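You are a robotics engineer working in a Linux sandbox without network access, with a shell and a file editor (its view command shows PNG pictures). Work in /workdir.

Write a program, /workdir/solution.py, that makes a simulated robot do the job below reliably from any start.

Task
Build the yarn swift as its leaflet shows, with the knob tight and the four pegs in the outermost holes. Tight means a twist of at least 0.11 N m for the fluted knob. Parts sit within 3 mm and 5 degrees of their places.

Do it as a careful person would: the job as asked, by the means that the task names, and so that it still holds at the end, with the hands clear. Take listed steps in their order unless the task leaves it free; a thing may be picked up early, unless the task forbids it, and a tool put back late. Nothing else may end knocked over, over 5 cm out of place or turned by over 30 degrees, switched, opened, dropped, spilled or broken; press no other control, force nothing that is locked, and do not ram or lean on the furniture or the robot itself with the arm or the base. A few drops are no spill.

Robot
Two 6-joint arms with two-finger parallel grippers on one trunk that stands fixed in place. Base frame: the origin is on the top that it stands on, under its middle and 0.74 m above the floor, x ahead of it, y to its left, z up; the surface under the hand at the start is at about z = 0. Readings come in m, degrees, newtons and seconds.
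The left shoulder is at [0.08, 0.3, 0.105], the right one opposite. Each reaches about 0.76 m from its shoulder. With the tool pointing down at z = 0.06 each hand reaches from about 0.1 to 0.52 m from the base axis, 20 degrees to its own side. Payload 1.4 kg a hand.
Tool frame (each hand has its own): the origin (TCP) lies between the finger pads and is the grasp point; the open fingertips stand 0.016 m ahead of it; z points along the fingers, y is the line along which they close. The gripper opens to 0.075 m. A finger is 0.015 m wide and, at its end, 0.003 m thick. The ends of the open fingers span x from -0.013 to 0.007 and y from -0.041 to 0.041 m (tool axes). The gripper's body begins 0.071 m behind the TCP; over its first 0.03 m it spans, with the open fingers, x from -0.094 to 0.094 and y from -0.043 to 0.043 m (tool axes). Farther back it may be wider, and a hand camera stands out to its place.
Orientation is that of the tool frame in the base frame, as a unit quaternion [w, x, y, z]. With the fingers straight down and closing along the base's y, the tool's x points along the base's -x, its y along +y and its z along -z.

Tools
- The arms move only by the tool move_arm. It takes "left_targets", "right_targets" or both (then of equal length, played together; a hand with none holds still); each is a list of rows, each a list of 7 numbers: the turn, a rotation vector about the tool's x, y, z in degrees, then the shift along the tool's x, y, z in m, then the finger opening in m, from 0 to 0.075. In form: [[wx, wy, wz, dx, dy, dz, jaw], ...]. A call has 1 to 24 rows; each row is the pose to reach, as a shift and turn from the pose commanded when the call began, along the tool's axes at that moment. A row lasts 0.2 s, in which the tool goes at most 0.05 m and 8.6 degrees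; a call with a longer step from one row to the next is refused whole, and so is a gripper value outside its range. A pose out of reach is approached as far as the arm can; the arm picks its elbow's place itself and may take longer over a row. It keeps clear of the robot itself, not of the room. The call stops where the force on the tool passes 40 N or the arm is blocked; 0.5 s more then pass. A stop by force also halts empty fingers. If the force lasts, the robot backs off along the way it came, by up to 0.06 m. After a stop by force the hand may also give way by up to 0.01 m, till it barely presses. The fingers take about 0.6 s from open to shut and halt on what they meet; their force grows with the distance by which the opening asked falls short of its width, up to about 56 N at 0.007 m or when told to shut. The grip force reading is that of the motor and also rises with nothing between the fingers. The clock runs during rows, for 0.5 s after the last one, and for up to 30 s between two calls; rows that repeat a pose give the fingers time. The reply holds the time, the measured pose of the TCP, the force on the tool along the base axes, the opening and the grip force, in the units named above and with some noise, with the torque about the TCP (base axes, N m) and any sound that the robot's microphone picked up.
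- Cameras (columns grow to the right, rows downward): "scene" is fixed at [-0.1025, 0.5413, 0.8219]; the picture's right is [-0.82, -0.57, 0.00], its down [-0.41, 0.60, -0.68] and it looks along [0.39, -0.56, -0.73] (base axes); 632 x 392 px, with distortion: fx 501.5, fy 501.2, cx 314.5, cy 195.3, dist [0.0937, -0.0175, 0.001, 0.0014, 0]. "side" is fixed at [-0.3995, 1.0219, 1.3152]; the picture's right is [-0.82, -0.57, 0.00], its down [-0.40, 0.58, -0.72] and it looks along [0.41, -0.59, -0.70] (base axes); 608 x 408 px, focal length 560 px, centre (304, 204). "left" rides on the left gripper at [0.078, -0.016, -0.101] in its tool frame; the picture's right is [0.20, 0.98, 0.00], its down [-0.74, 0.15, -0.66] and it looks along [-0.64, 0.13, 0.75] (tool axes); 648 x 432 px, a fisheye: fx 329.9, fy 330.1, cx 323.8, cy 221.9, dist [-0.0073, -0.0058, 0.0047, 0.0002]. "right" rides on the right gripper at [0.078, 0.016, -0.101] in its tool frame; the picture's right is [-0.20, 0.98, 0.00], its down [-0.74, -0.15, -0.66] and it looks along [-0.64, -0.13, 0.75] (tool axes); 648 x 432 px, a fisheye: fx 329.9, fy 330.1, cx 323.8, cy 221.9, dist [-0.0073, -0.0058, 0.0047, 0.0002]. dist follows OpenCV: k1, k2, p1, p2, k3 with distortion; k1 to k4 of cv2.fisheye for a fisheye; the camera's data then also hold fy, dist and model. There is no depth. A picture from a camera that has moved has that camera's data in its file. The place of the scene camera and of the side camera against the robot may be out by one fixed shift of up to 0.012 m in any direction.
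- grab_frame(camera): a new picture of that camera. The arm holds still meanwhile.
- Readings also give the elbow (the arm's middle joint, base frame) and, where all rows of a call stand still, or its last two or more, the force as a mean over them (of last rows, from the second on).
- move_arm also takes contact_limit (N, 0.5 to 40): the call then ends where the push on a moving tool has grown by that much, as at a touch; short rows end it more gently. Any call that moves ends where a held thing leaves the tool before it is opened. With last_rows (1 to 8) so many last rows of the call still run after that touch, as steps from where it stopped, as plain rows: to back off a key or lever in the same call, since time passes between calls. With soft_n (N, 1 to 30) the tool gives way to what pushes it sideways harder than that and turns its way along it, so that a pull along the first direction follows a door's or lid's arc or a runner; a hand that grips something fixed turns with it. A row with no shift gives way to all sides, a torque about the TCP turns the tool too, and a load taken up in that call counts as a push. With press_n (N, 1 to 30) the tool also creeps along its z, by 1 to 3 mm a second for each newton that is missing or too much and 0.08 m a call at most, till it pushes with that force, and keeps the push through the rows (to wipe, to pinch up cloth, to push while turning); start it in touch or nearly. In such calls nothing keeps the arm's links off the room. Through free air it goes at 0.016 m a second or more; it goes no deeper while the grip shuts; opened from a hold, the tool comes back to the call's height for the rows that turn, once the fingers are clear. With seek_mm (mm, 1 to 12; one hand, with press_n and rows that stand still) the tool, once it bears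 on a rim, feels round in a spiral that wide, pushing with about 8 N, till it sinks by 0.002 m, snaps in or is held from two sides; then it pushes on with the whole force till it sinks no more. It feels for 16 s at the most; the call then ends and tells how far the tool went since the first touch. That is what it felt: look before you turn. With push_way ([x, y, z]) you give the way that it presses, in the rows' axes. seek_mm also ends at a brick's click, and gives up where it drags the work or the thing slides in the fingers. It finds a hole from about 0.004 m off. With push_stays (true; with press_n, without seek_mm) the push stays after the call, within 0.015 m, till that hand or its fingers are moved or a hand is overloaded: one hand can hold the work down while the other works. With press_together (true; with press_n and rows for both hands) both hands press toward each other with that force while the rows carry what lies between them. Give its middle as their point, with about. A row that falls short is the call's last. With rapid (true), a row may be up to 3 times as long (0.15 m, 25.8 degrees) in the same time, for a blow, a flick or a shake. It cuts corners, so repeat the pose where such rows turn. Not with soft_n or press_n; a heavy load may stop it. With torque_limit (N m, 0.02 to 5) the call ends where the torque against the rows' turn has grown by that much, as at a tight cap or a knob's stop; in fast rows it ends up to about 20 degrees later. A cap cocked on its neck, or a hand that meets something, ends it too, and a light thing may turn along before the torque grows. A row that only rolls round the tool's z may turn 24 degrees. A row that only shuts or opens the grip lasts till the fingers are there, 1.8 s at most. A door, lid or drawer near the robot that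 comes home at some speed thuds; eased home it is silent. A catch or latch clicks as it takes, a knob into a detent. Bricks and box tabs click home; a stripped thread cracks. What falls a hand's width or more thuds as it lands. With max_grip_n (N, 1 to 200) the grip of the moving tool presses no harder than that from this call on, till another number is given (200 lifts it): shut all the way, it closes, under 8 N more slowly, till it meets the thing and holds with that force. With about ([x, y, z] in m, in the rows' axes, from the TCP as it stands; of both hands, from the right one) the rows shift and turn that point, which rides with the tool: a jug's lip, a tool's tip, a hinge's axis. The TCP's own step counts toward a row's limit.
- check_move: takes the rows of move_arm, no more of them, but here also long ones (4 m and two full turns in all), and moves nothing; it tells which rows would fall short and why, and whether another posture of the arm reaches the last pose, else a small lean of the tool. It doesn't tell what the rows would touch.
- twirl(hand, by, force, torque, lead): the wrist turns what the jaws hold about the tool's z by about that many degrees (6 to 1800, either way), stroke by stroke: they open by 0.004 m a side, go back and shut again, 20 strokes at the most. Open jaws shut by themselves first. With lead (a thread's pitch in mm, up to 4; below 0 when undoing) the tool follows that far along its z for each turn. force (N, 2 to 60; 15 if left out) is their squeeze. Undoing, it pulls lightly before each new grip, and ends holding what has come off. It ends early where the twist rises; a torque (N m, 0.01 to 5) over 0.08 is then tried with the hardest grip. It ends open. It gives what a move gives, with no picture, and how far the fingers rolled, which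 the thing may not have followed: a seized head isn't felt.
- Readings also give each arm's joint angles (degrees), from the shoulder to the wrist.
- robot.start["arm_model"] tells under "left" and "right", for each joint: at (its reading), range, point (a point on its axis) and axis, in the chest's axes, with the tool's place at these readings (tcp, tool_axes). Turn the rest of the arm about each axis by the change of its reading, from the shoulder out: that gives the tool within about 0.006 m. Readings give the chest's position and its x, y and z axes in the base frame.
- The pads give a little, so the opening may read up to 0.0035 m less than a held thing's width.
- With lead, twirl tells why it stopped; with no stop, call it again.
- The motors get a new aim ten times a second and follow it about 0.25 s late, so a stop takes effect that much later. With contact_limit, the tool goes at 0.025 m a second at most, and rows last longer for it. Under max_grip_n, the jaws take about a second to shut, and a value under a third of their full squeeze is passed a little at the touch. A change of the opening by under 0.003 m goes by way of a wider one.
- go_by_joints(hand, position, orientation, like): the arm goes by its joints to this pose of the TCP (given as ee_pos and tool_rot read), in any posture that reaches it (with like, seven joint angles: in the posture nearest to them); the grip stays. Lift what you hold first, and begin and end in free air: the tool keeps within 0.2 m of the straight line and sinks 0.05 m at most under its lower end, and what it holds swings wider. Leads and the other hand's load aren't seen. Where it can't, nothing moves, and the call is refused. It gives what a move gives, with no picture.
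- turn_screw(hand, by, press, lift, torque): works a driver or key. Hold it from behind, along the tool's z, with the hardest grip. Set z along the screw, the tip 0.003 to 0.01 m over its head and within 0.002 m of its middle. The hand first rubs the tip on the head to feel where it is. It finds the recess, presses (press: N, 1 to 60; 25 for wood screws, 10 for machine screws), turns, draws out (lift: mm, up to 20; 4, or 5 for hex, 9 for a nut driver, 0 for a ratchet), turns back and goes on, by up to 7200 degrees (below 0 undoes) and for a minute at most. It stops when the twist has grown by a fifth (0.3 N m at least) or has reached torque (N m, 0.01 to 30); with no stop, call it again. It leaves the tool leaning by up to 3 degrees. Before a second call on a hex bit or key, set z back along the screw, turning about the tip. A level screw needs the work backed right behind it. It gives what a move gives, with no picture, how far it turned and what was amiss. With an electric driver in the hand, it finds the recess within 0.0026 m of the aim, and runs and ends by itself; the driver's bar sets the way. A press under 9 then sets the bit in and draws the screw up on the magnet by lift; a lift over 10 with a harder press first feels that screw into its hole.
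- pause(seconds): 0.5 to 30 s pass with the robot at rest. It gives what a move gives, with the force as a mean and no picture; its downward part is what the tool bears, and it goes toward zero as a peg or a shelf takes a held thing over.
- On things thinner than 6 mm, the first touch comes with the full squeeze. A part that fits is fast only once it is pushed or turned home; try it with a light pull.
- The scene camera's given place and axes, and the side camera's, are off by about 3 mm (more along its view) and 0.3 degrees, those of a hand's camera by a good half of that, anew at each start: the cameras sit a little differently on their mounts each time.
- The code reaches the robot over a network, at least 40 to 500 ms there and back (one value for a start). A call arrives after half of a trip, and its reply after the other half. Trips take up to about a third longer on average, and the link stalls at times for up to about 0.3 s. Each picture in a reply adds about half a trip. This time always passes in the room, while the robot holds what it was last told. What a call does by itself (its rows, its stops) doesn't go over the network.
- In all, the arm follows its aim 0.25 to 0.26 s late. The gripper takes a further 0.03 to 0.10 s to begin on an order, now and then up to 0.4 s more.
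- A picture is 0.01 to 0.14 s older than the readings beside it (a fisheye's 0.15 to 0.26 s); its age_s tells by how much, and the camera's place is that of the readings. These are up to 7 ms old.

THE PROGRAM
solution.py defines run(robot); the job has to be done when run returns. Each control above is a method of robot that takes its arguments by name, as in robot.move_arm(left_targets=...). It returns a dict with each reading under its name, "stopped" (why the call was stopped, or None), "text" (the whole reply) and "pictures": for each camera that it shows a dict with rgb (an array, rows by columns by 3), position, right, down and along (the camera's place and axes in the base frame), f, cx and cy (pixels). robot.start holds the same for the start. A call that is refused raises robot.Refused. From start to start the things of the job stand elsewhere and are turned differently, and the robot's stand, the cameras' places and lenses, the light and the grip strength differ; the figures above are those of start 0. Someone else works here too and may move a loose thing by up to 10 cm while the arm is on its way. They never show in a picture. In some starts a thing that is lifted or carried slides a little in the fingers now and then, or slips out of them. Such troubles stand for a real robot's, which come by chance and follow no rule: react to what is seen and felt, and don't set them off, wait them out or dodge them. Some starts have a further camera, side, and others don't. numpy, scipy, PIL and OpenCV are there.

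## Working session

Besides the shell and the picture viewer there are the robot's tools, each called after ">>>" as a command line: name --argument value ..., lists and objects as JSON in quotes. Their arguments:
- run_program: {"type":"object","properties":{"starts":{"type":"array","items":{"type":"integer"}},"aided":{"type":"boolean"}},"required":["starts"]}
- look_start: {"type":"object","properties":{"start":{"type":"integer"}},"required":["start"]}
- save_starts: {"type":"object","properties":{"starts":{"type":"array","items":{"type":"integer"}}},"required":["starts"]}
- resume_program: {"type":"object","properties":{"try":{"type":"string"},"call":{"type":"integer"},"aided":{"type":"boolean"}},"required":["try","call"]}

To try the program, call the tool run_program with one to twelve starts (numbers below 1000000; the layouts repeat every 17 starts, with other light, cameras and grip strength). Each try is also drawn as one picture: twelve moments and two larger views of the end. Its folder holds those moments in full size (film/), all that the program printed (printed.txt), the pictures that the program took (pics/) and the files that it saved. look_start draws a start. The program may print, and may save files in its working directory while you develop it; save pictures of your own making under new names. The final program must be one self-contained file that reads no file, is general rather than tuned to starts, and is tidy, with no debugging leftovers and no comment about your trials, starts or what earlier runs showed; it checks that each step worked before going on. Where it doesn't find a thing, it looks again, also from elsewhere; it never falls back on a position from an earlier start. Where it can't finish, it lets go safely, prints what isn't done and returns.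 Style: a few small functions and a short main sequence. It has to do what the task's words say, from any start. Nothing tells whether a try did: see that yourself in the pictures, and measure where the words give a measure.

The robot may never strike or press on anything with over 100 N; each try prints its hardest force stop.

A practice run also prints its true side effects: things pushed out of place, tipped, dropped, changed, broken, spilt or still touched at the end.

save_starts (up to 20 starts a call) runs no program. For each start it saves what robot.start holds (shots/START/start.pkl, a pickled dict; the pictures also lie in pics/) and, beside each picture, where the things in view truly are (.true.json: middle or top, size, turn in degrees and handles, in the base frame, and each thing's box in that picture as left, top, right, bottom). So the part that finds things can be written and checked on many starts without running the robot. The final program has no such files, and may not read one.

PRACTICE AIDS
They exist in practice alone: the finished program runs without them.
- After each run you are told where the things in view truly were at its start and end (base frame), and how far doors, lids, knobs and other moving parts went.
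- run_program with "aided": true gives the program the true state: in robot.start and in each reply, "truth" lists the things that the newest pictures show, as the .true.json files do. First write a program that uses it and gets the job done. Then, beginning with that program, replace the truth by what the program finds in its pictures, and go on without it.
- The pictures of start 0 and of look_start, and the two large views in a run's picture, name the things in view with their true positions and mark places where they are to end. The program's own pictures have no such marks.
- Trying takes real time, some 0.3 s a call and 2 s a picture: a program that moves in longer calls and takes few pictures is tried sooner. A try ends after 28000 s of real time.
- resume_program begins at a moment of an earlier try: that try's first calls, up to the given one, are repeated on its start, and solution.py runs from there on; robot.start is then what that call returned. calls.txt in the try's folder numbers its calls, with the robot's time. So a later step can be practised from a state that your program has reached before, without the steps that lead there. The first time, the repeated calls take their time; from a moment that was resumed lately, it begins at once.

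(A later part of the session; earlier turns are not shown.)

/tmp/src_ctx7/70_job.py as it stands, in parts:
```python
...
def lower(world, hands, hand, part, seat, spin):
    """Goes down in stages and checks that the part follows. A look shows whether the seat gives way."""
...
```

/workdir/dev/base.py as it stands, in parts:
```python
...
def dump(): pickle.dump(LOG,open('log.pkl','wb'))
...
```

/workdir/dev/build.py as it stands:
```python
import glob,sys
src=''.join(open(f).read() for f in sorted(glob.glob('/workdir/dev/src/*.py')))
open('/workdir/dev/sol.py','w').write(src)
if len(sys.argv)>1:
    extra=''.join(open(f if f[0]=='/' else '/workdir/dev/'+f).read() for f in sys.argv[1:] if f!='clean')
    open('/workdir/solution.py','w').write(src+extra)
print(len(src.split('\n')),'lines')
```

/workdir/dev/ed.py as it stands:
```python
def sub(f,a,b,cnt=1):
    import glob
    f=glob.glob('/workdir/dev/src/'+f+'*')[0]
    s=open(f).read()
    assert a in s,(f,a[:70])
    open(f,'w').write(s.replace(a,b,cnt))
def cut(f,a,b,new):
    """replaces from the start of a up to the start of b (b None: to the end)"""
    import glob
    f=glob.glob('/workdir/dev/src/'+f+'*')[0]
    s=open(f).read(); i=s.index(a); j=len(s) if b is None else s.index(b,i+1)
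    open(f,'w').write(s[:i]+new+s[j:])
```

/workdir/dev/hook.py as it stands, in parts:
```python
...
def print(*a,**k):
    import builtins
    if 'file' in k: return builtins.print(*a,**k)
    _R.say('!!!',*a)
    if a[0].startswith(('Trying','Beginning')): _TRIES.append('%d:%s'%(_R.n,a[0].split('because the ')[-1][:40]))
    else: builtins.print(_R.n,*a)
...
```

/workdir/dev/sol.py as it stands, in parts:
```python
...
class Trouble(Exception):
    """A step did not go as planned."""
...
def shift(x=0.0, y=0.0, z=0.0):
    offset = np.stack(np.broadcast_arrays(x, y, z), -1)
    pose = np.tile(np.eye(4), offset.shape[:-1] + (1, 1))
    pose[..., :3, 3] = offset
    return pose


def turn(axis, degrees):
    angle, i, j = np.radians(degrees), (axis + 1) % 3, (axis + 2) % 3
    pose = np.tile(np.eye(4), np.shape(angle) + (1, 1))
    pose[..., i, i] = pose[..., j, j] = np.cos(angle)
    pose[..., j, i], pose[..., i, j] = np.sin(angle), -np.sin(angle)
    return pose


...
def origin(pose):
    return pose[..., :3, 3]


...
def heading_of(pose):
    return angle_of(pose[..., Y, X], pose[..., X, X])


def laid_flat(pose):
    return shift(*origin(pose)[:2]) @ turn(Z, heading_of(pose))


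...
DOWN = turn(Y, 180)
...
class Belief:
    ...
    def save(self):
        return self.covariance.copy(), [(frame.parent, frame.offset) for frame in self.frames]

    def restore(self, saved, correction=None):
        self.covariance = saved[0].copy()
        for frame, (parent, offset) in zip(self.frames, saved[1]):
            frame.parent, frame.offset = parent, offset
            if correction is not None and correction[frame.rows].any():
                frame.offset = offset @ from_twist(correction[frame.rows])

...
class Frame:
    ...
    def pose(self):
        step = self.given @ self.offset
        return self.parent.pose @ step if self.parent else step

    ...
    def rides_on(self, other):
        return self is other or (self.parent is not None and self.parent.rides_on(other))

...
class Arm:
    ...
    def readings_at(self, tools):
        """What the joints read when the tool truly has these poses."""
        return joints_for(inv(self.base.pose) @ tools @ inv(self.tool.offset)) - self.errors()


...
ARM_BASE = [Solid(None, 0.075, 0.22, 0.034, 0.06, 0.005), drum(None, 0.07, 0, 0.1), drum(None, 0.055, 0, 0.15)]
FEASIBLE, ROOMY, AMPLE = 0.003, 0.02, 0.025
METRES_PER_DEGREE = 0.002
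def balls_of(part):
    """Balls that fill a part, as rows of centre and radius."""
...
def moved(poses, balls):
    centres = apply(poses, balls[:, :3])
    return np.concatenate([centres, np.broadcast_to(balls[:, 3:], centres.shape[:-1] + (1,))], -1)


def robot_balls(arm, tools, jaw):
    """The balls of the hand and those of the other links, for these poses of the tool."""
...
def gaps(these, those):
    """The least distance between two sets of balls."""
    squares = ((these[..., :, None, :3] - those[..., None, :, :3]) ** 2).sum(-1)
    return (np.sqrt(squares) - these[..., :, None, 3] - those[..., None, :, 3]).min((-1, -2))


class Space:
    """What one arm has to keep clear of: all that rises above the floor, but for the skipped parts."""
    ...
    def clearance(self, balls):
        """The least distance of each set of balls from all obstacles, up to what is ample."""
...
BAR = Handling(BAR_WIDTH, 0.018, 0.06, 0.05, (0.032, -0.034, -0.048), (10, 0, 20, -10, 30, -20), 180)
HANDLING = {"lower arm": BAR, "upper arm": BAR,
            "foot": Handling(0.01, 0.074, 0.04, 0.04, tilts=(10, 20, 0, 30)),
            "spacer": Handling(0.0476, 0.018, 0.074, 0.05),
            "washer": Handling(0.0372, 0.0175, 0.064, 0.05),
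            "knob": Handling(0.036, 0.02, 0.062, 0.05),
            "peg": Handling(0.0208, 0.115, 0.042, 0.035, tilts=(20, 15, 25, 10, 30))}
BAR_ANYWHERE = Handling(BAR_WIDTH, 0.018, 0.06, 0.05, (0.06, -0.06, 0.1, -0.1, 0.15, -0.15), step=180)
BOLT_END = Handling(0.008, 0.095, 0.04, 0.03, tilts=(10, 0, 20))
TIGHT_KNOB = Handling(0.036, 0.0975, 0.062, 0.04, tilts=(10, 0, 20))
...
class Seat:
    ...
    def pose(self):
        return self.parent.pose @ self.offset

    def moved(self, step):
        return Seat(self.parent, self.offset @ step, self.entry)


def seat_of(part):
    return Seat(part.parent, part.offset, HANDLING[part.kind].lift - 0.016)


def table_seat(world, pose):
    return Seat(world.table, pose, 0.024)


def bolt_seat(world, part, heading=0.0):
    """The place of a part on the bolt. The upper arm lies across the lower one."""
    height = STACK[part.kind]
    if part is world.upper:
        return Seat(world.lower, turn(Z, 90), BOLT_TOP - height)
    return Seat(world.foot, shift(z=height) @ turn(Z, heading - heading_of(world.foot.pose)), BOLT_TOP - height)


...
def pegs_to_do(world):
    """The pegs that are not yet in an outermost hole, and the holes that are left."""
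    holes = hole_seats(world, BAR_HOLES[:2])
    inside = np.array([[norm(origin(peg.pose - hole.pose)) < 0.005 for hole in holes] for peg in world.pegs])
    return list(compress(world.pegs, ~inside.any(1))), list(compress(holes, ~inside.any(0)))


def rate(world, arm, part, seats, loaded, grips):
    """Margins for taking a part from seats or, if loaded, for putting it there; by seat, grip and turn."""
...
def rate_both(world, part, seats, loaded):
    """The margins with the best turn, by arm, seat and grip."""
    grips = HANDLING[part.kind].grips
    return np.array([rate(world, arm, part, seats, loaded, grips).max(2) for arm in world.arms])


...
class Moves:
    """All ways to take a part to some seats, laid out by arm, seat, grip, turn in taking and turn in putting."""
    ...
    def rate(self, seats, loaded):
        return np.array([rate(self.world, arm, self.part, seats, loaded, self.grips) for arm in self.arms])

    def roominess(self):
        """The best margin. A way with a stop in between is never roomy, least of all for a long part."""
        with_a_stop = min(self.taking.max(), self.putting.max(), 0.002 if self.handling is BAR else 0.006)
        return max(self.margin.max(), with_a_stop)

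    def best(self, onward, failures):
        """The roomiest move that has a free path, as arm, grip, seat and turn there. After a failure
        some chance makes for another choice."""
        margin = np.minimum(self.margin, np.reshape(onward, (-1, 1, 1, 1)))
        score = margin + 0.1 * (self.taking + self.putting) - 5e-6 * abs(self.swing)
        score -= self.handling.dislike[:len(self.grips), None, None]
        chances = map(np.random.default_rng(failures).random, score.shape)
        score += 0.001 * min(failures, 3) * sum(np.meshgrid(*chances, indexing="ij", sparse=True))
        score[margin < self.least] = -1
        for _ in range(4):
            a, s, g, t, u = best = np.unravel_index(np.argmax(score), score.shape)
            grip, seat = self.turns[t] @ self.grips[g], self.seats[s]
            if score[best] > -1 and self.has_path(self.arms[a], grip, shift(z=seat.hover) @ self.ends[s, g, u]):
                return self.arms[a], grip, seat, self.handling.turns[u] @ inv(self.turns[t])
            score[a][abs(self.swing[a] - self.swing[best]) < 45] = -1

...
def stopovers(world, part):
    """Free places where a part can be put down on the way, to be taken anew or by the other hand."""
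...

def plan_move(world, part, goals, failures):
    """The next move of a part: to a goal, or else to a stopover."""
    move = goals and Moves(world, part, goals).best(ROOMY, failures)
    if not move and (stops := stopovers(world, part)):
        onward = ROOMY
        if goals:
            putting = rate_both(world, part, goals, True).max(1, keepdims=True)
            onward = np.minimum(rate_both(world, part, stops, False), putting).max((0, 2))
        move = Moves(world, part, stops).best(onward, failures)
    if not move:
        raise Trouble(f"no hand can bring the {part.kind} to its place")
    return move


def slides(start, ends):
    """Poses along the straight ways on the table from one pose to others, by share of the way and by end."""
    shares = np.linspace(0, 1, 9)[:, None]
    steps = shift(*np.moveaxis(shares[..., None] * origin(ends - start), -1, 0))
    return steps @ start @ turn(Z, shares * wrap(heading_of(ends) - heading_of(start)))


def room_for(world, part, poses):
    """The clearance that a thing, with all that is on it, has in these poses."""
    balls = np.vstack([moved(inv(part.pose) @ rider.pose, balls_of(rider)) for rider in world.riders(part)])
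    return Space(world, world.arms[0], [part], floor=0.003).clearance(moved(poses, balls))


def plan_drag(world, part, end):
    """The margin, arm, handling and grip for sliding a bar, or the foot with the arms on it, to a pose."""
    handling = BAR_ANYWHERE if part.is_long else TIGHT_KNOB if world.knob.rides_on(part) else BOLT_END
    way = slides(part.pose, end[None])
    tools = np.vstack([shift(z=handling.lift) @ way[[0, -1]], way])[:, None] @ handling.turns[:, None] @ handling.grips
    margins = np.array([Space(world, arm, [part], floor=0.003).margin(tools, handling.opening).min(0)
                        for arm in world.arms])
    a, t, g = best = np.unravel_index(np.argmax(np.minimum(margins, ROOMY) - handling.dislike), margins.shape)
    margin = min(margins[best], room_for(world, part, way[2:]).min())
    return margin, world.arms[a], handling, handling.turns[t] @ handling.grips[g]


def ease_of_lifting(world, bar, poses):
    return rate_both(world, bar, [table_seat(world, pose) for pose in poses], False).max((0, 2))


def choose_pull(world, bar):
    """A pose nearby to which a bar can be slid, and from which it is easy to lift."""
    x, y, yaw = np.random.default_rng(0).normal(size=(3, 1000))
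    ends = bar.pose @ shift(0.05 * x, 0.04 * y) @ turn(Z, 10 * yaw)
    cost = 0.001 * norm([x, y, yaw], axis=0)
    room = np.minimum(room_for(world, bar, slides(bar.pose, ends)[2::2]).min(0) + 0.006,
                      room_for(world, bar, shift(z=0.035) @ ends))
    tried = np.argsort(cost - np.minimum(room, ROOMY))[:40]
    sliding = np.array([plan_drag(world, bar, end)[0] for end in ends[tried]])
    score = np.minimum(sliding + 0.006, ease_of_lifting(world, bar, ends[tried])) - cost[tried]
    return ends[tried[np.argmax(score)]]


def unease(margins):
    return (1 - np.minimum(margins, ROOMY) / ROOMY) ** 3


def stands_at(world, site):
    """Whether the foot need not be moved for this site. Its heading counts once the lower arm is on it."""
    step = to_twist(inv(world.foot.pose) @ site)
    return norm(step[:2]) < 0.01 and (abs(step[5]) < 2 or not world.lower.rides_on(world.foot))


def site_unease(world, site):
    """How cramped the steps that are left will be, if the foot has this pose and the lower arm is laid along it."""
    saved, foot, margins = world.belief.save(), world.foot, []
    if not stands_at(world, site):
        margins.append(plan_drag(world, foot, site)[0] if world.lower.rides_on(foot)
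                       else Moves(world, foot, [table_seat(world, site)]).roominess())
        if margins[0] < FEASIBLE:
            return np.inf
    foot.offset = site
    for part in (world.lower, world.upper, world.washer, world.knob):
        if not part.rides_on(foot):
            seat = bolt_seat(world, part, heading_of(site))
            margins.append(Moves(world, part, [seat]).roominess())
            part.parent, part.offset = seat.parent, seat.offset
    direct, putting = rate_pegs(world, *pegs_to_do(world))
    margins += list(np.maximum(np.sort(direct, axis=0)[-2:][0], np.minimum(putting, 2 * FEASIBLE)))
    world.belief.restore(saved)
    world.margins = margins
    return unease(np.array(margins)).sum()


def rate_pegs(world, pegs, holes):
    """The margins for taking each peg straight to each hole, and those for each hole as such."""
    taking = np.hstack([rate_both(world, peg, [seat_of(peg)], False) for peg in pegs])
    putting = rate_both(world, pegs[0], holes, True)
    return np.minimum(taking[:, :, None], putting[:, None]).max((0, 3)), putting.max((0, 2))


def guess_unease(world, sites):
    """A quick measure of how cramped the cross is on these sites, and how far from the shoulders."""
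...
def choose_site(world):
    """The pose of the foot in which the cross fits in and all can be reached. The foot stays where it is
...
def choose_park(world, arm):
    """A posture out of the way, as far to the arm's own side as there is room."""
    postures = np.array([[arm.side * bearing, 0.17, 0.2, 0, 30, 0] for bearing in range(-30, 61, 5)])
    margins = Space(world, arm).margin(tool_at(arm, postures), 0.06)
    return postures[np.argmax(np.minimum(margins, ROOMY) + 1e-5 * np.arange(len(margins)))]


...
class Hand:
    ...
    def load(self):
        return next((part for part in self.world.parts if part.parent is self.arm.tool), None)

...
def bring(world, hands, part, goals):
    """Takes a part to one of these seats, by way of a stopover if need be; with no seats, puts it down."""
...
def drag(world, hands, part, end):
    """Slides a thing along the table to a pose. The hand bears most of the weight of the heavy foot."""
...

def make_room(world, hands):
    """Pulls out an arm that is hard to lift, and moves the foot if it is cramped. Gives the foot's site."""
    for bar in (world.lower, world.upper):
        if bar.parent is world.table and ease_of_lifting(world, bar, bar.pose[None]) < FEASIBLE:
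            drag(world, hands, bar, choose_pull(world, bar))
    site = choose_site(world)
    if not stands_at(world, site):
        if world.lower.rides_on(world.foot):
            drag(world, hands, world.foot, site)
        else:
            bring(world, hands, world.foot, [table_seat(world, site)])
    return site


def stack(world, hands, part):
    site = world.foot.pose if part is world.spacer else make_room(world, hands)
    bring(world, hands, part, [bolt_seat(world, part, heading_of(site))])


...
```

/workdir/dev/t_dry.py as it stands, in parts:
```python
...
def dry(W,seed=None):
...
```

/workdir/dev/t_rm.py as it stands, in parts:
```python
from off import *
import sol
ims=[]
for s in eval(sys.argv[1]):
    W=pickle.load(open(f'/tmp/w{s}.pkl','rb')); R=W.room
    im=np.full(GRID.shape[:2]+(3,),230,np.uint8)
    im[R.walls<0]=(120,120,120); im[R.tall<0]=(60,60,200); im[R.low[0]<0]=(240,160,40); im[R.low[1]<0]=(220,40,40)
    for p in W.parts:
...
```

```bash
cd /workdir/dev; export OMP_NUM_THREADS=1 OPENBLAS_NUM_THREADS=1; cat > t_x.py <<'EOF'
from t_dry import *
W=pickle.load(open('/tmp/w16.pkl','rb'))
print(dry(W)[1]); print(np.round(W.margins,3))
pickle.dump(W,open('/tmp/w99.pkl','wb'))
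p=W.washer;h=HANDLING['washer']
for q in W.parts[:7]: print(q.kind,origin(q.pose),round(heading_of(q.pose)))
for a in W.arms:
    r=rate(W,a,p,[seat_of(p)],False,h.grips)[0]
    print(a.name,a.park); print((1000*r).round().astype(int))
EOF
python t_x.py; python t_rm.py "[16,99]"
```

```text
R:spa DRAG[31 0 0 m14] R:upp |1.61/59 mv87 R:foo L:low |1.16/59 R:upp |1.12/59 <no hand can bring the washer to its place.> |1.12/59 <no hand can bring the washer to its place.> |1.12/59 FAILED no hand can bring the washer to its place calls 71 t 69
[ 0.006 -0.001  0.019  0.02   0.02   0.02   0.018]
foot [ 0.2159 -0.0773  0.    ] 10
lower arm [ 0.2159 -0.0773  0.048 ] -65
upper arm [ 0.2159 -0.0773  0.048 ] 25
block [0.2525 0.071  0.0001] -11
spacer [ 0.2159 -0.0773  0.026 ] 25
washer [ 0.1205 -0.1987  0.    ] 0
knob [ 0.2446 -0.2777 -0.    ] -6
left [60.    0.17  0.2   0.   30.    0.  ]
[[-123 -123 -124 -124 -125 -125 -126 -126 -125 -124 -124 -124 -123 -123 -123 -122 -122 -122 -122 -122 -122 -122 -122 -123]
 [-123 -123 -124 -124 -125 -125 -126 -126 -125 -125 -124 -124 -123 -123  -12  -12  -13  -14  -15  -20  -20  -20  -20  -16]
 [-123 -123  -41  -17  -49  -82 -115 -111  -78  -45  -35  -44 -123 -123 -122 -122 -122 -122 -122 -122 -122 -122 -122 -123]
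 [-123 -123 -124 -124 -125 -125 -126 -126 -125 -125 -124 -124 -123 -123  -24  -30  -30  -14  -15  -20  -22  -23  -34  -38]
 [-123 -123  -23  -27  -46  -80 -115 -110  -75  -41  -52  -66 -123 -123 -122 -122 -122 -122 -122 -122 -122 -122 -122 -122]
 [-123  -14  -15  -28  -44  -79 -115 -109  -74  -38  -54  -75 -123 -123 -122 -122 -122 -122 -122 -122 -122 -122 -122 -122]]
right [-60.     0.17   0.2    0.    30.     0.  ]
[[  -7   -4  -17  -27  -50  -59  -43  -25  -20  -20  -21  -19  -24  -29  -62  -96 -130  -96  -62  -28  -25  -21  -20  -13]
 [ -13   -7  -18  -42  -59  -70  -45  -32  -21  -21  -17  -18  -25  -53  -80 -106 -132 -103  -77  -51  -23  -22  -21  -16]
 [  -1   -3   -8  -20  -36  -43  -35  -21  -21  -23  -23  -23  -27  -32  -37  -81 -128  -84  -40  -34  -29  -21  -14   -8]
 [ -19  -15  -25  -46  -62  -74  -58  -28  -22  -21  -15  -24  -49  -72  -93 -113 -133 -108  -89  -68  -46  -21  -23  -28]
 [  -1   -2  -13  -19  -19  -25  -23  -19  -23  -25  -29  -29  -29  -37  -48  -54 -125  -63  -48  -38  -32  -19  -13   -3]
 [  -1   -2  -14  -26  -30  -29  -30  -28  -28  -30  -31  -31  -29  -41  -53  -64 -113  -16  -61  -43  -33  -19  -10   -2]]
```

View /tmp/s.png

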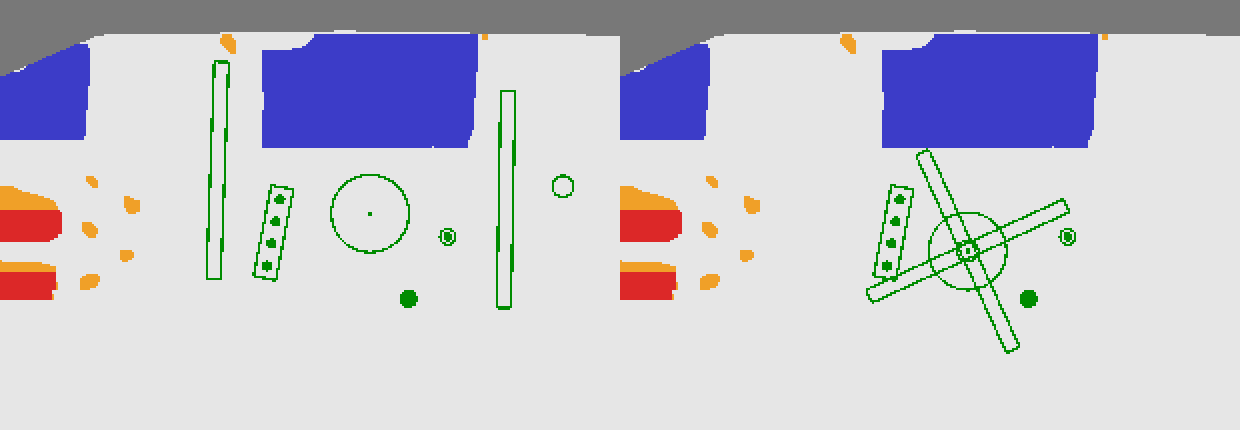

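```bash
cd /workdir/dev; export OMP_NUM_THREADS=1 OPENBLAS_NUM_THREADS=1; cat > t_x.py <<'EOF'
from off import *
import sol
W=pickle.load(open('/tmp/w16.pkl','rb'))
for a in W.arms: a.park=choose_park(W,a)
W.spacer.parent,W.spacer.offset=W.foot,shift(z=0.026); W.upper.offset=W.upper.offset@shift(0.031)
print(origin(W.foot.pose),origin(W.upper.pose))
steps, turns = np.mgrid[-10:11, -10:11].reshape(2, -1).T * 0.015, np.arange(-90, 90, 5)
sites = shift(*steps.T)[:, None] @ laid_flat(W.foot.pose) @ turn(Z, turns)
g=np.tile(guess_unease(W, sites[:, :18]), 2)
res=[]; t0=time.time()
part=int(sys.argv[1])
for n,i in enumerate(np.argsort(g.ravel())[:700]):
    if n%2!=part: continue
    k,h=np.unravel_index(i,g.shape); u=site_unease(W,sites[k,h])
    if u<9: res.append((u,g[k,h],(1000*steps[k]).round(),turns[h],(1000*np.array(W.margins)).round().astype(int)))
res=[r for r in res if r[4].min()>=3]
res.sort(key=lambda r:r[0])
for r in res[:10]: print('%.2f %.2f'%r[:2],*r[2:])
print(time.time()-t0)
EOF
(python t_x.py 0 > /tmp/a.txt 2>&1 & python t_x.py 1 > /tmp/b.txt 2>&1; wait); cat /tmp/a.txt /tmp/b.txt
```

```text
[ 0.2909 -0.1223  0.    ] [ 0.3506 -0.3945 -0.0001]
125.49629497528076
[ 0.2909 -0.1223  0.    ] [ 0.3506 -0.3945 -0.0001]
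110.65218138694763
```

```bash
cd /workdir/dev; export OMP_NUM_THREADS=1 OPENBLAS_NUM_THREADS=1; python - <<'EOF'
from ed import *
sub('50','FEASIBLE, ROOMY, AMPLE = 0.003, 0.02, 0.025','FEASIBLE, SNUG, ROOMY, AMPLE = 0.003, 0.006, 0.02, 0.025')
cut('50','    def roominess(self):','    def best(self','''    def roominess(self, taken_early=-1.0):
        """The best margin. A way with a stop in between is never roomy, least of all for a long part."""
        taking = max(self.taking.max(), taken_early)
        return max(self.margin.max(), min(taking, self.putting.max(), FEASIBLE if self.handling is BAR else SNUG))

''')
cut('50','def plan_move(','def slides(','''def onward_margins(world, part, stops, goals):
    """The margin for taking a part from each stop straight to one of the goals."""
    putting = rate_both(world, part, goals, True).max(1, keepdims=True)
    return np.minimum(rate_both(world, part, stops, False), putting).max((0, 2))


def plan_move(world, part, goals, failures):
    """The next move of a part: to a goal, or else to a stopover."""
    move = goals and Moves(world, part, goals).best(ROOMY, failures)
    if not move and (stops := stopovers(world, part)):
        move = Moves(world, part, stops).best(onward_margins(world, part, stops, goals) if goals else ROOMY, failures)
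    if not move:
        raise Trouble(f"no hand can bring the {part.kind} to its place")
    return move


''')
sub('50','''def ease_of_lifting(world, bar, poses):
    return rate_both(world, bar, [table_seat(world, pose) for pose in poses], False).max((0, 2))''','''def ease_of_lifting(world, part, poses):
    return rate_both(world, part, [table_seat(world, pose) for pose in poses], False).max((0, 2))''')
cut('50','def site_unease(','def rate_pegs(','''def pretend_stacked(world, part, site):
    if not part.rides_on(world.foot):
        seat = bolt_seat(world, part, heading_of(site))
        part.parent, part.offset = seat.parent, seat.offset


def site_unease(world, site):
    """How cramped the steps that are left will be, if the foot has this pose and the lower arm is laid along it."""
    saved, foot, margins = world.belief.save(), world.foot, []
    if not stands_at(world, site):
        margins.append(plan_drag(world, foot, site)[0] if world.lower.rides_on(foot)
                       else Moves(world, foot, [table_seat(world, site)]).roominess())
        if margins[0] < FEASIBLE:
            return np.inf
    foot.offset = site
    loose = [part for part in (world.lower, world.upper, world.washer, world.knob) if not part.rides_on(foot)]
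    early = [-1 if part.is_long else ease_of_lifting(world, part, part.pose[None])[0] for part in loose]
    for part, margin in zip(loose, early):
        margins.append(Moves(world, part, [bolt_seat(world, part, heading_of(site))]).roominess(margin))
        pretend_stacked(world, part, site)
    direct, putting = rate_pegs(world, *pegs_to_do(world))
    margins = np.r_[margins, np.maximum(np.sort(direct, axis=0)[-2:][0], np.minimum(putting, SNUG))]
    world.belief.restore(saved)
    world.margins = margins
    return unease(margins).sum() + 2 * (margins < FEASIBLE).sum()


def better_places(world, part, site):
    """Places to which a small part should go before the cross shuts it in; none if it may stay."""
    saved, goals = world.belief.save(), [bolt_seat(world, part)]
    for bar in (world.lower, world.upper):
        pretend_stacked(world, bar, site)
    shut_in = ease_of_lifting(world, part, part.pose[None])[0] < SNUG
    stops = stopovers(world, part) if shut_in else []
    margins = onward_margins(world, part, stops, goals) if stops else np.zeros(1)
    world.belief.restore(saved)
    return list(compress(stops, margins > margins.max() - 0.005))


''')
sub('70','''            bring(world, hands, world.foot, [table_seat(world, site)])
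    return site''','''            bring(world, hands, world.foot, [table_seat(world, site)])
    for part in (world.washer, world.knob):
        if not world.upper.rides_on(world.foot) and (places := better_places(world, part, site)):
            bring(world, hands, part, places)
    return site''')
sub('70','"""Pulls out an arm that is hard to lift, and moves the foot if it is cramped. Gives the foot\'s site."""','"""Pulls out an arm that is hard to lift, and moves the foot and the small parts if they are cramped.\n    Gives the foot\'s site."""')
EOF
python build.py; (timeout 570 python t_dry.py "[16,1,2,3,5,7,8,9]" > /tmp/a.txt 2>&1 &  timeout 570 python t_dry.py "[12,6,4,10,11,13,14,15,0]" > /tmp/b.txt 2>&1; wait); cat /tmp/a.txt /tmp/b.txt
```

```text
1928 lines
16 R:spa DRAG[31 0 0 m14] R:upp |3.61/59 mv87 R:foo <no hand can bring the washer to its place.> |3.18/59 <no hand can bring the washer to its place.> |3.18/59 FAILED no hand can bring the washer to its place calls 36 t 94
1 R:spa |1.18/32 mv80 R:foo R:kno R:low |0.16/1 R:upp |0.14/1 R:was |0.01/1 R:kno stroke180 |0.01/1 R:peg |0.01/1 R:peg |0.01/1 R:peg |0.01/1 R:peg calls 150 t 33
2 R:spa |1.14/59 mv80 R:foo L:low |0.73/2 R:upp |0.73/2 R:was |0.70/2 R:kno stroke180 |0.69/2 L:peg |0.69/2 L:peg |0.69/2 R:peg |0.00/1 R:peg calls 144 t 35
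3 L:spa |0.55/59 mv42 R:foo L:low |0.31/1 R:upp |0.31/1 L:was |0.27/1 L:kno stroke120 |0.27/1 L:peg |0.63/1 L:peg |0.63/1 R:peg |0.00/1 R:peg calls 145 t 43
5 R:spa DRAG[50 -3 14 m15] L:low |0.30/8 mv30 R:foo L:low L7 |0.09/1 R:upp |0.09/1 R:was |0.06/1 R:kno stroke180 |0.06/1 R:peg |0.07/1 L:peg |0.07/1 R:peg |0.06/1 R:peg calls 161 t 67
7 R:spa |0.38/59 L:low |0.38/1 R:upp |0.38/1 R:was |0.34/1 R:kno stroke180 |0.34/1 L:peg |0.34/1 L:peg |0.34/1 L:peg |0.00/1 R:peg calls 134 t 32
8 R:spa |0.55/59 R:was L:low |0.01/1 R:upp |0.01/1 R:was |0.01/1 R:kno stroke180 |0.01/1 L:peg |0.02/1 R:peg |0.04/1 L:peg |0.01/1 R:peg calls 145 t 34
9 L:spa |0.26/3 mv45 L:foo L:low |0.02/1 L:upp |0.01/1 L:was |0.01/1 L:kno stroke180 |0.00/1 L:peg |0.00/1 L:peg |0.00/1 L:peg |0.00/1 L:peg calls 138 t 14
12 R:spa |0.76/59 mv80 R:foo L:low |0.35/1 R:upp |0.34/1 R:was |0.34/1 L:kno stroke120 |0.34/1 L:peg |0.34/1 L:peg |0.34/1 L:peg |0.06/1 R:peg calls 146 t 36
6 L:spa |0.78/59 mv94 L:foo L:low |0.34/1 L:upp |0.34/1 R:was |0.34/1 R:kno stroke120 |0.34/1 L:peg |0.34/1 L:peg |0.34/1 L:peg |0.34/1 L:peg R:peg calls 154 t 43
4 L:spa |0.40/59 L:low |0.40/1 L:upp |0.40/1 L:was |0.40/1 R:kno L:kno stroke180 |0.06/1 L:peg |0.06/1 L:peg |0.06/1 L:peg |0.06/1 L:peg calls 141 t 38
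10 R:spa |0.65/59 mv45 R:foo L:low |0.41/1 R:upp |0.36/1 R:was |0.36/1 R:kno stroke120 |0.36/1 L:peg |0.36/1 L:peg |0.36/1 L:peg |0.34/1 L:peg R:peg calls 156 t 35
11 R:spa |0.26/14 mv33 L:foo L:low |0.04/1 R:upp |0.04/1 R:was |0.03/1 R:kno stroke180 |0.03/1 L:peg |0.03/1 L:peg |0.03/1 R:peg |0.03/1 L:peg calls 146 t 20
13 R:spa |0.86/59 mv42 R:foo L:low R:low |0.01/1 R:upp |0.01/1 R:was |0.00/1 R:kno stroke180 |0.00/1 R:peg |0.00/1 R:peg |0.00/1 R:peg |0.00/1 R:peg calls 152 t 39
14 R:spa |0.00/1 L:low |0.00/1 R:upp |0.00/1 R:was |0.00/1 R:kno stroke180 |0.00/1 R:peg |0.00/1 R:peg |0.00/1 L:peg |0.02/1 R:peg calls 136 t 17
15 L:spa |0.01/2 L:low |0.01/1 R:upp |0.01/1 L:was |0.01/1 L:kno stroke180 |0.01/1 L:peg L13 |0.01/1 L:peg |0.01/1 L:peg |0.01/1 L:peg calls 135 t 17
0 R:spa |0.14/2 L:low |0.07/1 R:upp |0.07/1 R:was |0.02/1 R:kno stroke180 |0.00/1 R:peg |0.00/1 R:peg |0.00/1 L:peg |0.00/1 R:peg calls 135 t 13
```

```bash
cd /workdir/dev; export OMP_NUM_THREADS=1 OPENBLAS_NUM_THREADS=1; python - <<'EOF'
from ed import *
sub('50','''    foot.offset = site
    loose = [part for part in (world.lower, world.upper, world.washer, world.knob) if not part.rides_on(foot)]
    early = [-1 if part.is_long else ease_of_lifting(world, part, part.pose[None])[0] for part in loose]
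''','''    loose = [part for part in (world.lower, world.upper, world.washer, world.knob) if not part.rides_on(foot)]
    early = [-1 if part.is_long else ease_of_lifting(world, part, part.pose[None])[0] for part in loose]
    foot.offset = site
''')
sub('50','''    saved, goals = world.belief.save(), [bolt_seat(world, part)]
    for bar in''','''    saved, goals = world.belief.save(), [bolt_seat(world, part)]
    world.foot.offset = site
    for bar in''')
sub('70','''            bring(world, hands, world.foot, [table_seat(world, site)])
    for part in (world.washer, world.knob):
        if not world.upper.rides_on(world.foot) and (places := better_places(world, part, site)):
            bring(world, hands, part, places)
''','''            bring(world, hands, world.foot, [table_seat(world, site)])
''')
sub('70','''    site = choose_site(world)
    if not stands_at''','''    site = choose_site(world)
    for part in (world.washer, world.knob):
        if not world.upper.rides_on(world.foot) and (places := better_places(world, part, site)):
            bring(world, hands, part, places)
    if not stands_at''')
EOF
python build.py; (timeout 570 python t_dry.py "[16]" > /tmp/a.txt 2>&1 &  timeout 570 python t_dry.py "[1,8]" > /tmp/b.txt 2>&1; wait); cat /tmp/a.txt /tmp/b.txt
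```

```text
1929 lines
16 R:spa DRAG[31 0 0 m14] R:upp |3.61/59 mv87 <no hand can bring the washer to its place.> |3.61/59 mv87 <no hand can bring the washer to its place.> |3.61/59 mv87 FAILED no hand can bring the washer to its place calls 26 t 79
1 R:spa |1.18/32 mv80 R:kno R:foo R:low |0.16/1 R:upp |0.14/1 R:was |0.01/1 R:kno stroke180 |0.01/1 R:peg |0.01/1 R:peg |0.01/1 R:peg |0.01/1 R:peg calls 150 t 25
8 R:spa |0.55/59 R:was L:low |0.01/1 R:upp |0.01/1 R:was |0.01/1 R:kno stroke180 |0.01/1 L:peg |0.02/1 R:peg |0.04/1 L:peg |0.01/1 R:peg calls 145 t 37
```

```bash
cd /workdir/dev; export OMP_NUM_THREADS=1 OPENBLAS_NUM_THREADS=1; cat > t_x.py <<'EOF'
from off import *
import sol
W=pickle.load(open('/tmp/w16.pkl','rb'))
for a in W.arms: a.park=choose_park(W,a)
W.spacer.parent,W.spacer.offset=W.foot,shift(z=0.026); W.upper.offset=W.upper.offset@shift(0.031)
p=W.washer; h=HANDLING['washer']; a=W.arms[1]
print((1000*rate(W,a,p,[seat_of(p)],False,h.grips)[0][:,[22,23,0,1,2,3,4]]).round())
S=Space(W,a,[p],floor=0.003)
for tilt in (0,-10,-20):
  for hd in (0,15,30):
    out=[]
    for rise in (0,0.05):
        T=(shift(z=rise)@p.pose@turn(Z,hd)@shift(z=0.0175)@turn(Y,-tilt)@DOWN)[None]
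        j=a.readings_at(T)[0]; hand,links=robot_balls(a,T,h.opening)
        c=np.array([S.clearance(b[None,None])[0] for b in hand[0]]); cl=np.array([S.clearance(b[None,None])[0] for b in links[0,2:]])
        load=moved(shift(z=rise)@p.pose,balls_of(p))
        out.append('hand %d(#%d) link %d own %d load %d %d'%(1000*c.min(),c.argmin(),1000*cl.min(),1000*gaps(hand[:,-1:],links[:,:3])[0],1000*S.clearance(load[None])[0],1000*gaps(load[None],links[:,:4])[0]))
    print(tilt,hd,' | '.join(out))
EOF
python t_x.py
```

```text
[[-20. -13.  -7.  -1. -17. -27. -50.]
 [-21. -16. -13.  -7. -18. -42. -59.]
 [-14.  -8.  -1.  -1.  -5. -20. -36.]
 [-23. -23. -19. -15. -25. -46. -62.]
 [-13.  -3.  -1.  -1.  -2.  -8. -19.]
 [-10.  -2.  -1.  -1.  -2.  -1.  -2.]]
0 0 hand 0(#12) link 25 own 73 load 15 153 | hand 3(#10) link 25 own 64 load 0 118
0 15 hand 10(#23) link 25 own 54 load 15 153 | hand 13(#10) link 25 own 43 load 0 117
0 30 hand -5(#23) link 25 own 35 load 15 152 | hand 5(#23) link 25 own 22 load 0 116
-10 0 hand 7(#10) link 25 own 61 load 15 150 | hand 7(#10) link 25 own 55 load 0 113
-10 15 hand 18(#10) link 25 own 44 load 15 149 | hand 17(#7) link 25 own 37 load 0 112
-10 30 hand 7(#23) link 25 own 29 load 15 148 | hand 17(#0) link 25 own 20 load 0 111
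-20 0 hand 12(#8) link 18 own 51 load 15 146 | hand 7(#7) link 25 own 49 load 0 108
-20 15 hand 15(#19) link 9 own 38 load 15 143 | hand 16(#7) link 25 own 35 load 0 106
-20 30 hand 15(#18) link 18 own 24 load 15 142 | hand 16(#0) link 25 own 20 load 0 104
```

```bash
cd /workdir/dev; export OMP_NUM_THREADS=1 OPENBLAS_NUM_THREADS=1; python - <<'EOF'
from ed import *
sub('50','''    """The margin, arm, handling and grip for sliding a bar, or the foot with the arms on it, to a pose."""
    handling = BAR_ANYWHERE if part.is_long else TIGHT_KNOB if world.knob.rides_on(part) else BOLT_END
''','''    """The margin, arm, handling and grip for sliding a part, or the foot with the arms on it, to a pose."""
    handling = BAR_ANYWHERE if part.is_long else HANDLING[part.kind]
    if part is world.foot:
        handling = TIGHT_KNOB if world.knob.rides_on(part) else BOLT_END
''')
cut('50','def choose_pull(','def unease(','''def choose_pull(world, part):
    """A pose nearby to which a part can be slid, and from which it is easy to lift; None if there is none."""
    x, y, yaw = np.random.default_rng(0).normal(size=(3, 1000))
    ends = part.pose @ shift(0.05 * x, 0.04 * y) @ turn(Z, 10 * yaw * part.is_long)
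    cost = 0.001 * norm([x, y, yaw], axis=0)
    room = np.minimum(room_for(world, part, slides(part.pose, ends)[2::2]).min(0) + SNUG,
                      room_for(world, part, shift(z=0.035) @ ends))
    tried = np.argsort(cost - np.minimum(room, ROOMY))[:40]
    sliding = np.array([plan_drag(world, part, end)[0] for end in ends[tried]])
    margins = np.where(sliding < 0, -1, np.minimum(sliding + SNUG, ease_of_lifting(world, part, ends[tried])))
    return ends[tried[np.argmax(margins - cost[tried])]] if margins.max() > FEASIBLE else None


''')
cut('70','def make_room(','    site = choose_site','''def pull_out(world, hands):
    """Slides the parts that are hard to lift where they lie to where there is room."""
    for part in (world.spacer, world.lower, world.upper, world.washer, world.knob):
        if part.parent is world.table and ease_of_lifting(world, part, part.pose[None]) < SNUG:
            if (end := choose_pull(world, part)) is not None:
                drag(world, hands, part, end)


def make_room(world, hands):
    """Moves the foot and the small parts, if the steps to come would be cramped. Gives the foot's site."""
''')
sub('70','''    site = world.foot.pose if part is world.spacer else''','''    pull_out(world, hands)
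    site = world.foot.pose if part is world.spacer else''')
EOF
python build.py; (timeout 570 python t_dry.py "[16,1,2,3,5,7,8,9]" > /tmp/a.txt 2>&1 &  timeout 570 python t_dry.py "[12,6,4,10,11,13,14,15,0]" > /tmp/b.txt 2>&1; wait); cat /tmp/a.txt /tmp/b.txt
```

```text
1936 lines
16 DRAG[31 0 0 m14] R:upp DRAG[19 11 0 m17] R:was R:spa |0.52/11 mv117 R:foo L:low |0.02/1 R:upp |0.02/1 R:was |0.00/1 R:kno stroke180 |0.00/1 L:peg |0.00/1 R:peg |0.00/1 L:peg |0.00/1 R:peg calls 164 t 37
1 R:spa |1.18/32 mv80 R:kno R:foo R:low |0.16/1 R:upp |0.14/1 R:was |0.01/1 R:kno stroke180 |0.01/1 R:peg |0.01/1 R:peg |0.01/1 R:peg |0.01/1 R:peg calls 150 t 27
2 R:spa |1.14/59 mv80 R:foo L:low |0.73/2 R:upp |0.73/2 R:was |0.70/2 R:kno stroke180 |0.69/2 L:peg |0.69/2 L:peg |0.69/2 R:peg |0.00/1 R:peg calls 144 t 36
3 L:spa |0.55/59 mv42 R:foo L:low |0.31/1 R:upp |0.31/1 L:was |0.27/1 L:kno stroke120 |0.27/1 L:peg |0.63/1 L:peg |0.63/1 R:peg |0.00/1 R:peg calls 145 t 39
5 DRAG[50 -3 14 m15] L:low R:spa |0.30/8 mv30 R:foo L:low L7 |0.09/1 R:upp |0.09/1 R:was |0.06/1 R:kno stroke180 |0.06/1 R:peg |0.07/1 L:peg |0.07/1 R:peg |0.06/1 R:peg calls 160 t 65
7 R:spa |0.38/59 L:low |0.38/1 R:upp |0.38/1 R:was |0.34/1 R:kno stroke180 |0.34/1 L:peg |0.34/1 L:peg |0.34/1 L:peg |0.00/1 R:peg calls 134 t 33
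8 DRAG[-5 22 0 m14] R:was R:spa |0.01/3 L:low |0.01/1 R:upp |0.01/1 L:was |0.01/1 R:kno stroke180 |0.01/1 L:peg |0.02/1 R:peg |0.04/1 L:peg |0.01/1 R:peg calls 147 t 18
9 L:spa |0.26/3 mv45 L:foo L:low |0.02/1 L:upp |0.01/1 L:was |0.01/1 L:kno stroke180 |0.00/1 L:peg |0.00/1 L:peg |0.00/1 L:peg |0.00/1 L:peg calls 138 t 13
12 R:spa |0.76/59 mv80 R:foo L:low |0.35/1 R:upp |0.34/1 R:was |0.34/1 L:kno stroke120 |0.34/1 L:peg |0.34/1 L:peg |0.34/1 L:peg |0.06/1 R:peg calls 146 t 47
6 L:spa |0.78/59 mv94 L:foo L:low |0.34/1 L:upp |0.34/1 R:was |0.34/1 R:kno stroke120 |0.34/1 L:peg |0.34/1 L:peg |0.34/1 L:peg |0.34/1 L:peg R:peg calls 154 t 47
4 L:spa |0.40/59 L:low |0.40/1 L:upp |0.40/1 L:was |0.40/1 R:kno L:kno stroke180 |0.06/1 L:peg |0.06/1 L:peg |0.06/1 L:peg |0.06/1 L:peg calls 141 t 40
10 R:spa |0.65/59 mv45 R:foo L:low |0.41/1 R:upp |0.36/1 R:was |0.36/1 R:kno stroke120 |0.36/1 L:peg |0.36/1 L:peg |0.36/1 L:peg |0.34/1 L:peg R:peg calls 156 t 33
11 R:spa |0.26/14 mv33 L:foo L:low |0.04/1 R:upp |0.04/1 R:was |0.03/1 R:kno stroke180 |0.03/1 L:peg |0.03/1 L:peg |0.03/1 R:peg |0.03/1 L:peg calls 146 t 17
13 R:spa |0.86/59 mv42 R:foo L:low R:low |0.01/1 R:upp |0.01/1 R:was |0.00/1 R:kno stroke180 |0.00/1 R:peg |0.00/1 R:peg |0.00/1 R:peg |0.00/1 R:peg calls 152 t 32
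14 R:spa |0.00/1 L:low |0.00/1 R:upp |0.00/1 R:was |0.00/1 R:kno stroke180 |0.00/1 R:peg |0.00/1 R:peg |0.00/1 L:peg |0.02/1 R:peg calls 136 t 13
15 L:spa |0.01/2 L:low |0.01/1 R:upp |0.01/1 L:was |0.01/1 L:kno stroke180 |0.01/1 L:peg L13 |0.01/1 L:peg |0.01/1 L:peg |0.01/1 L:peg calls 135 t 17
0 R:spa |0.14/2 L:low |0.07/1 R:upp |0.07/1 R:was |0.02/1 R:kno stroke180 |0.00/1 R:peg |0.00/1 R:peg |0.00/1 L:peg |0.00/1 R:peg calls 135 t 14
```

```bash
cd /workdir/dev; export OMP_NUM_THREADS=1 OPENBLAS_NUM_THREADS=1; python - <<'EOF'
from ed import *
sub('50','if margins.max() > FEASIBLE else None','if margins.max() > SNUG else None')
EOF
python build.py hook.py; cp sol.py versions/v04.py; python -c "
import ast;ast.parse(open('/workdir/solution.py').read())"; python -m pyflakes /workdir/solution.py 2>&1 | head
```

```text
1936 lines
python3.13: No module named pyflakes
```

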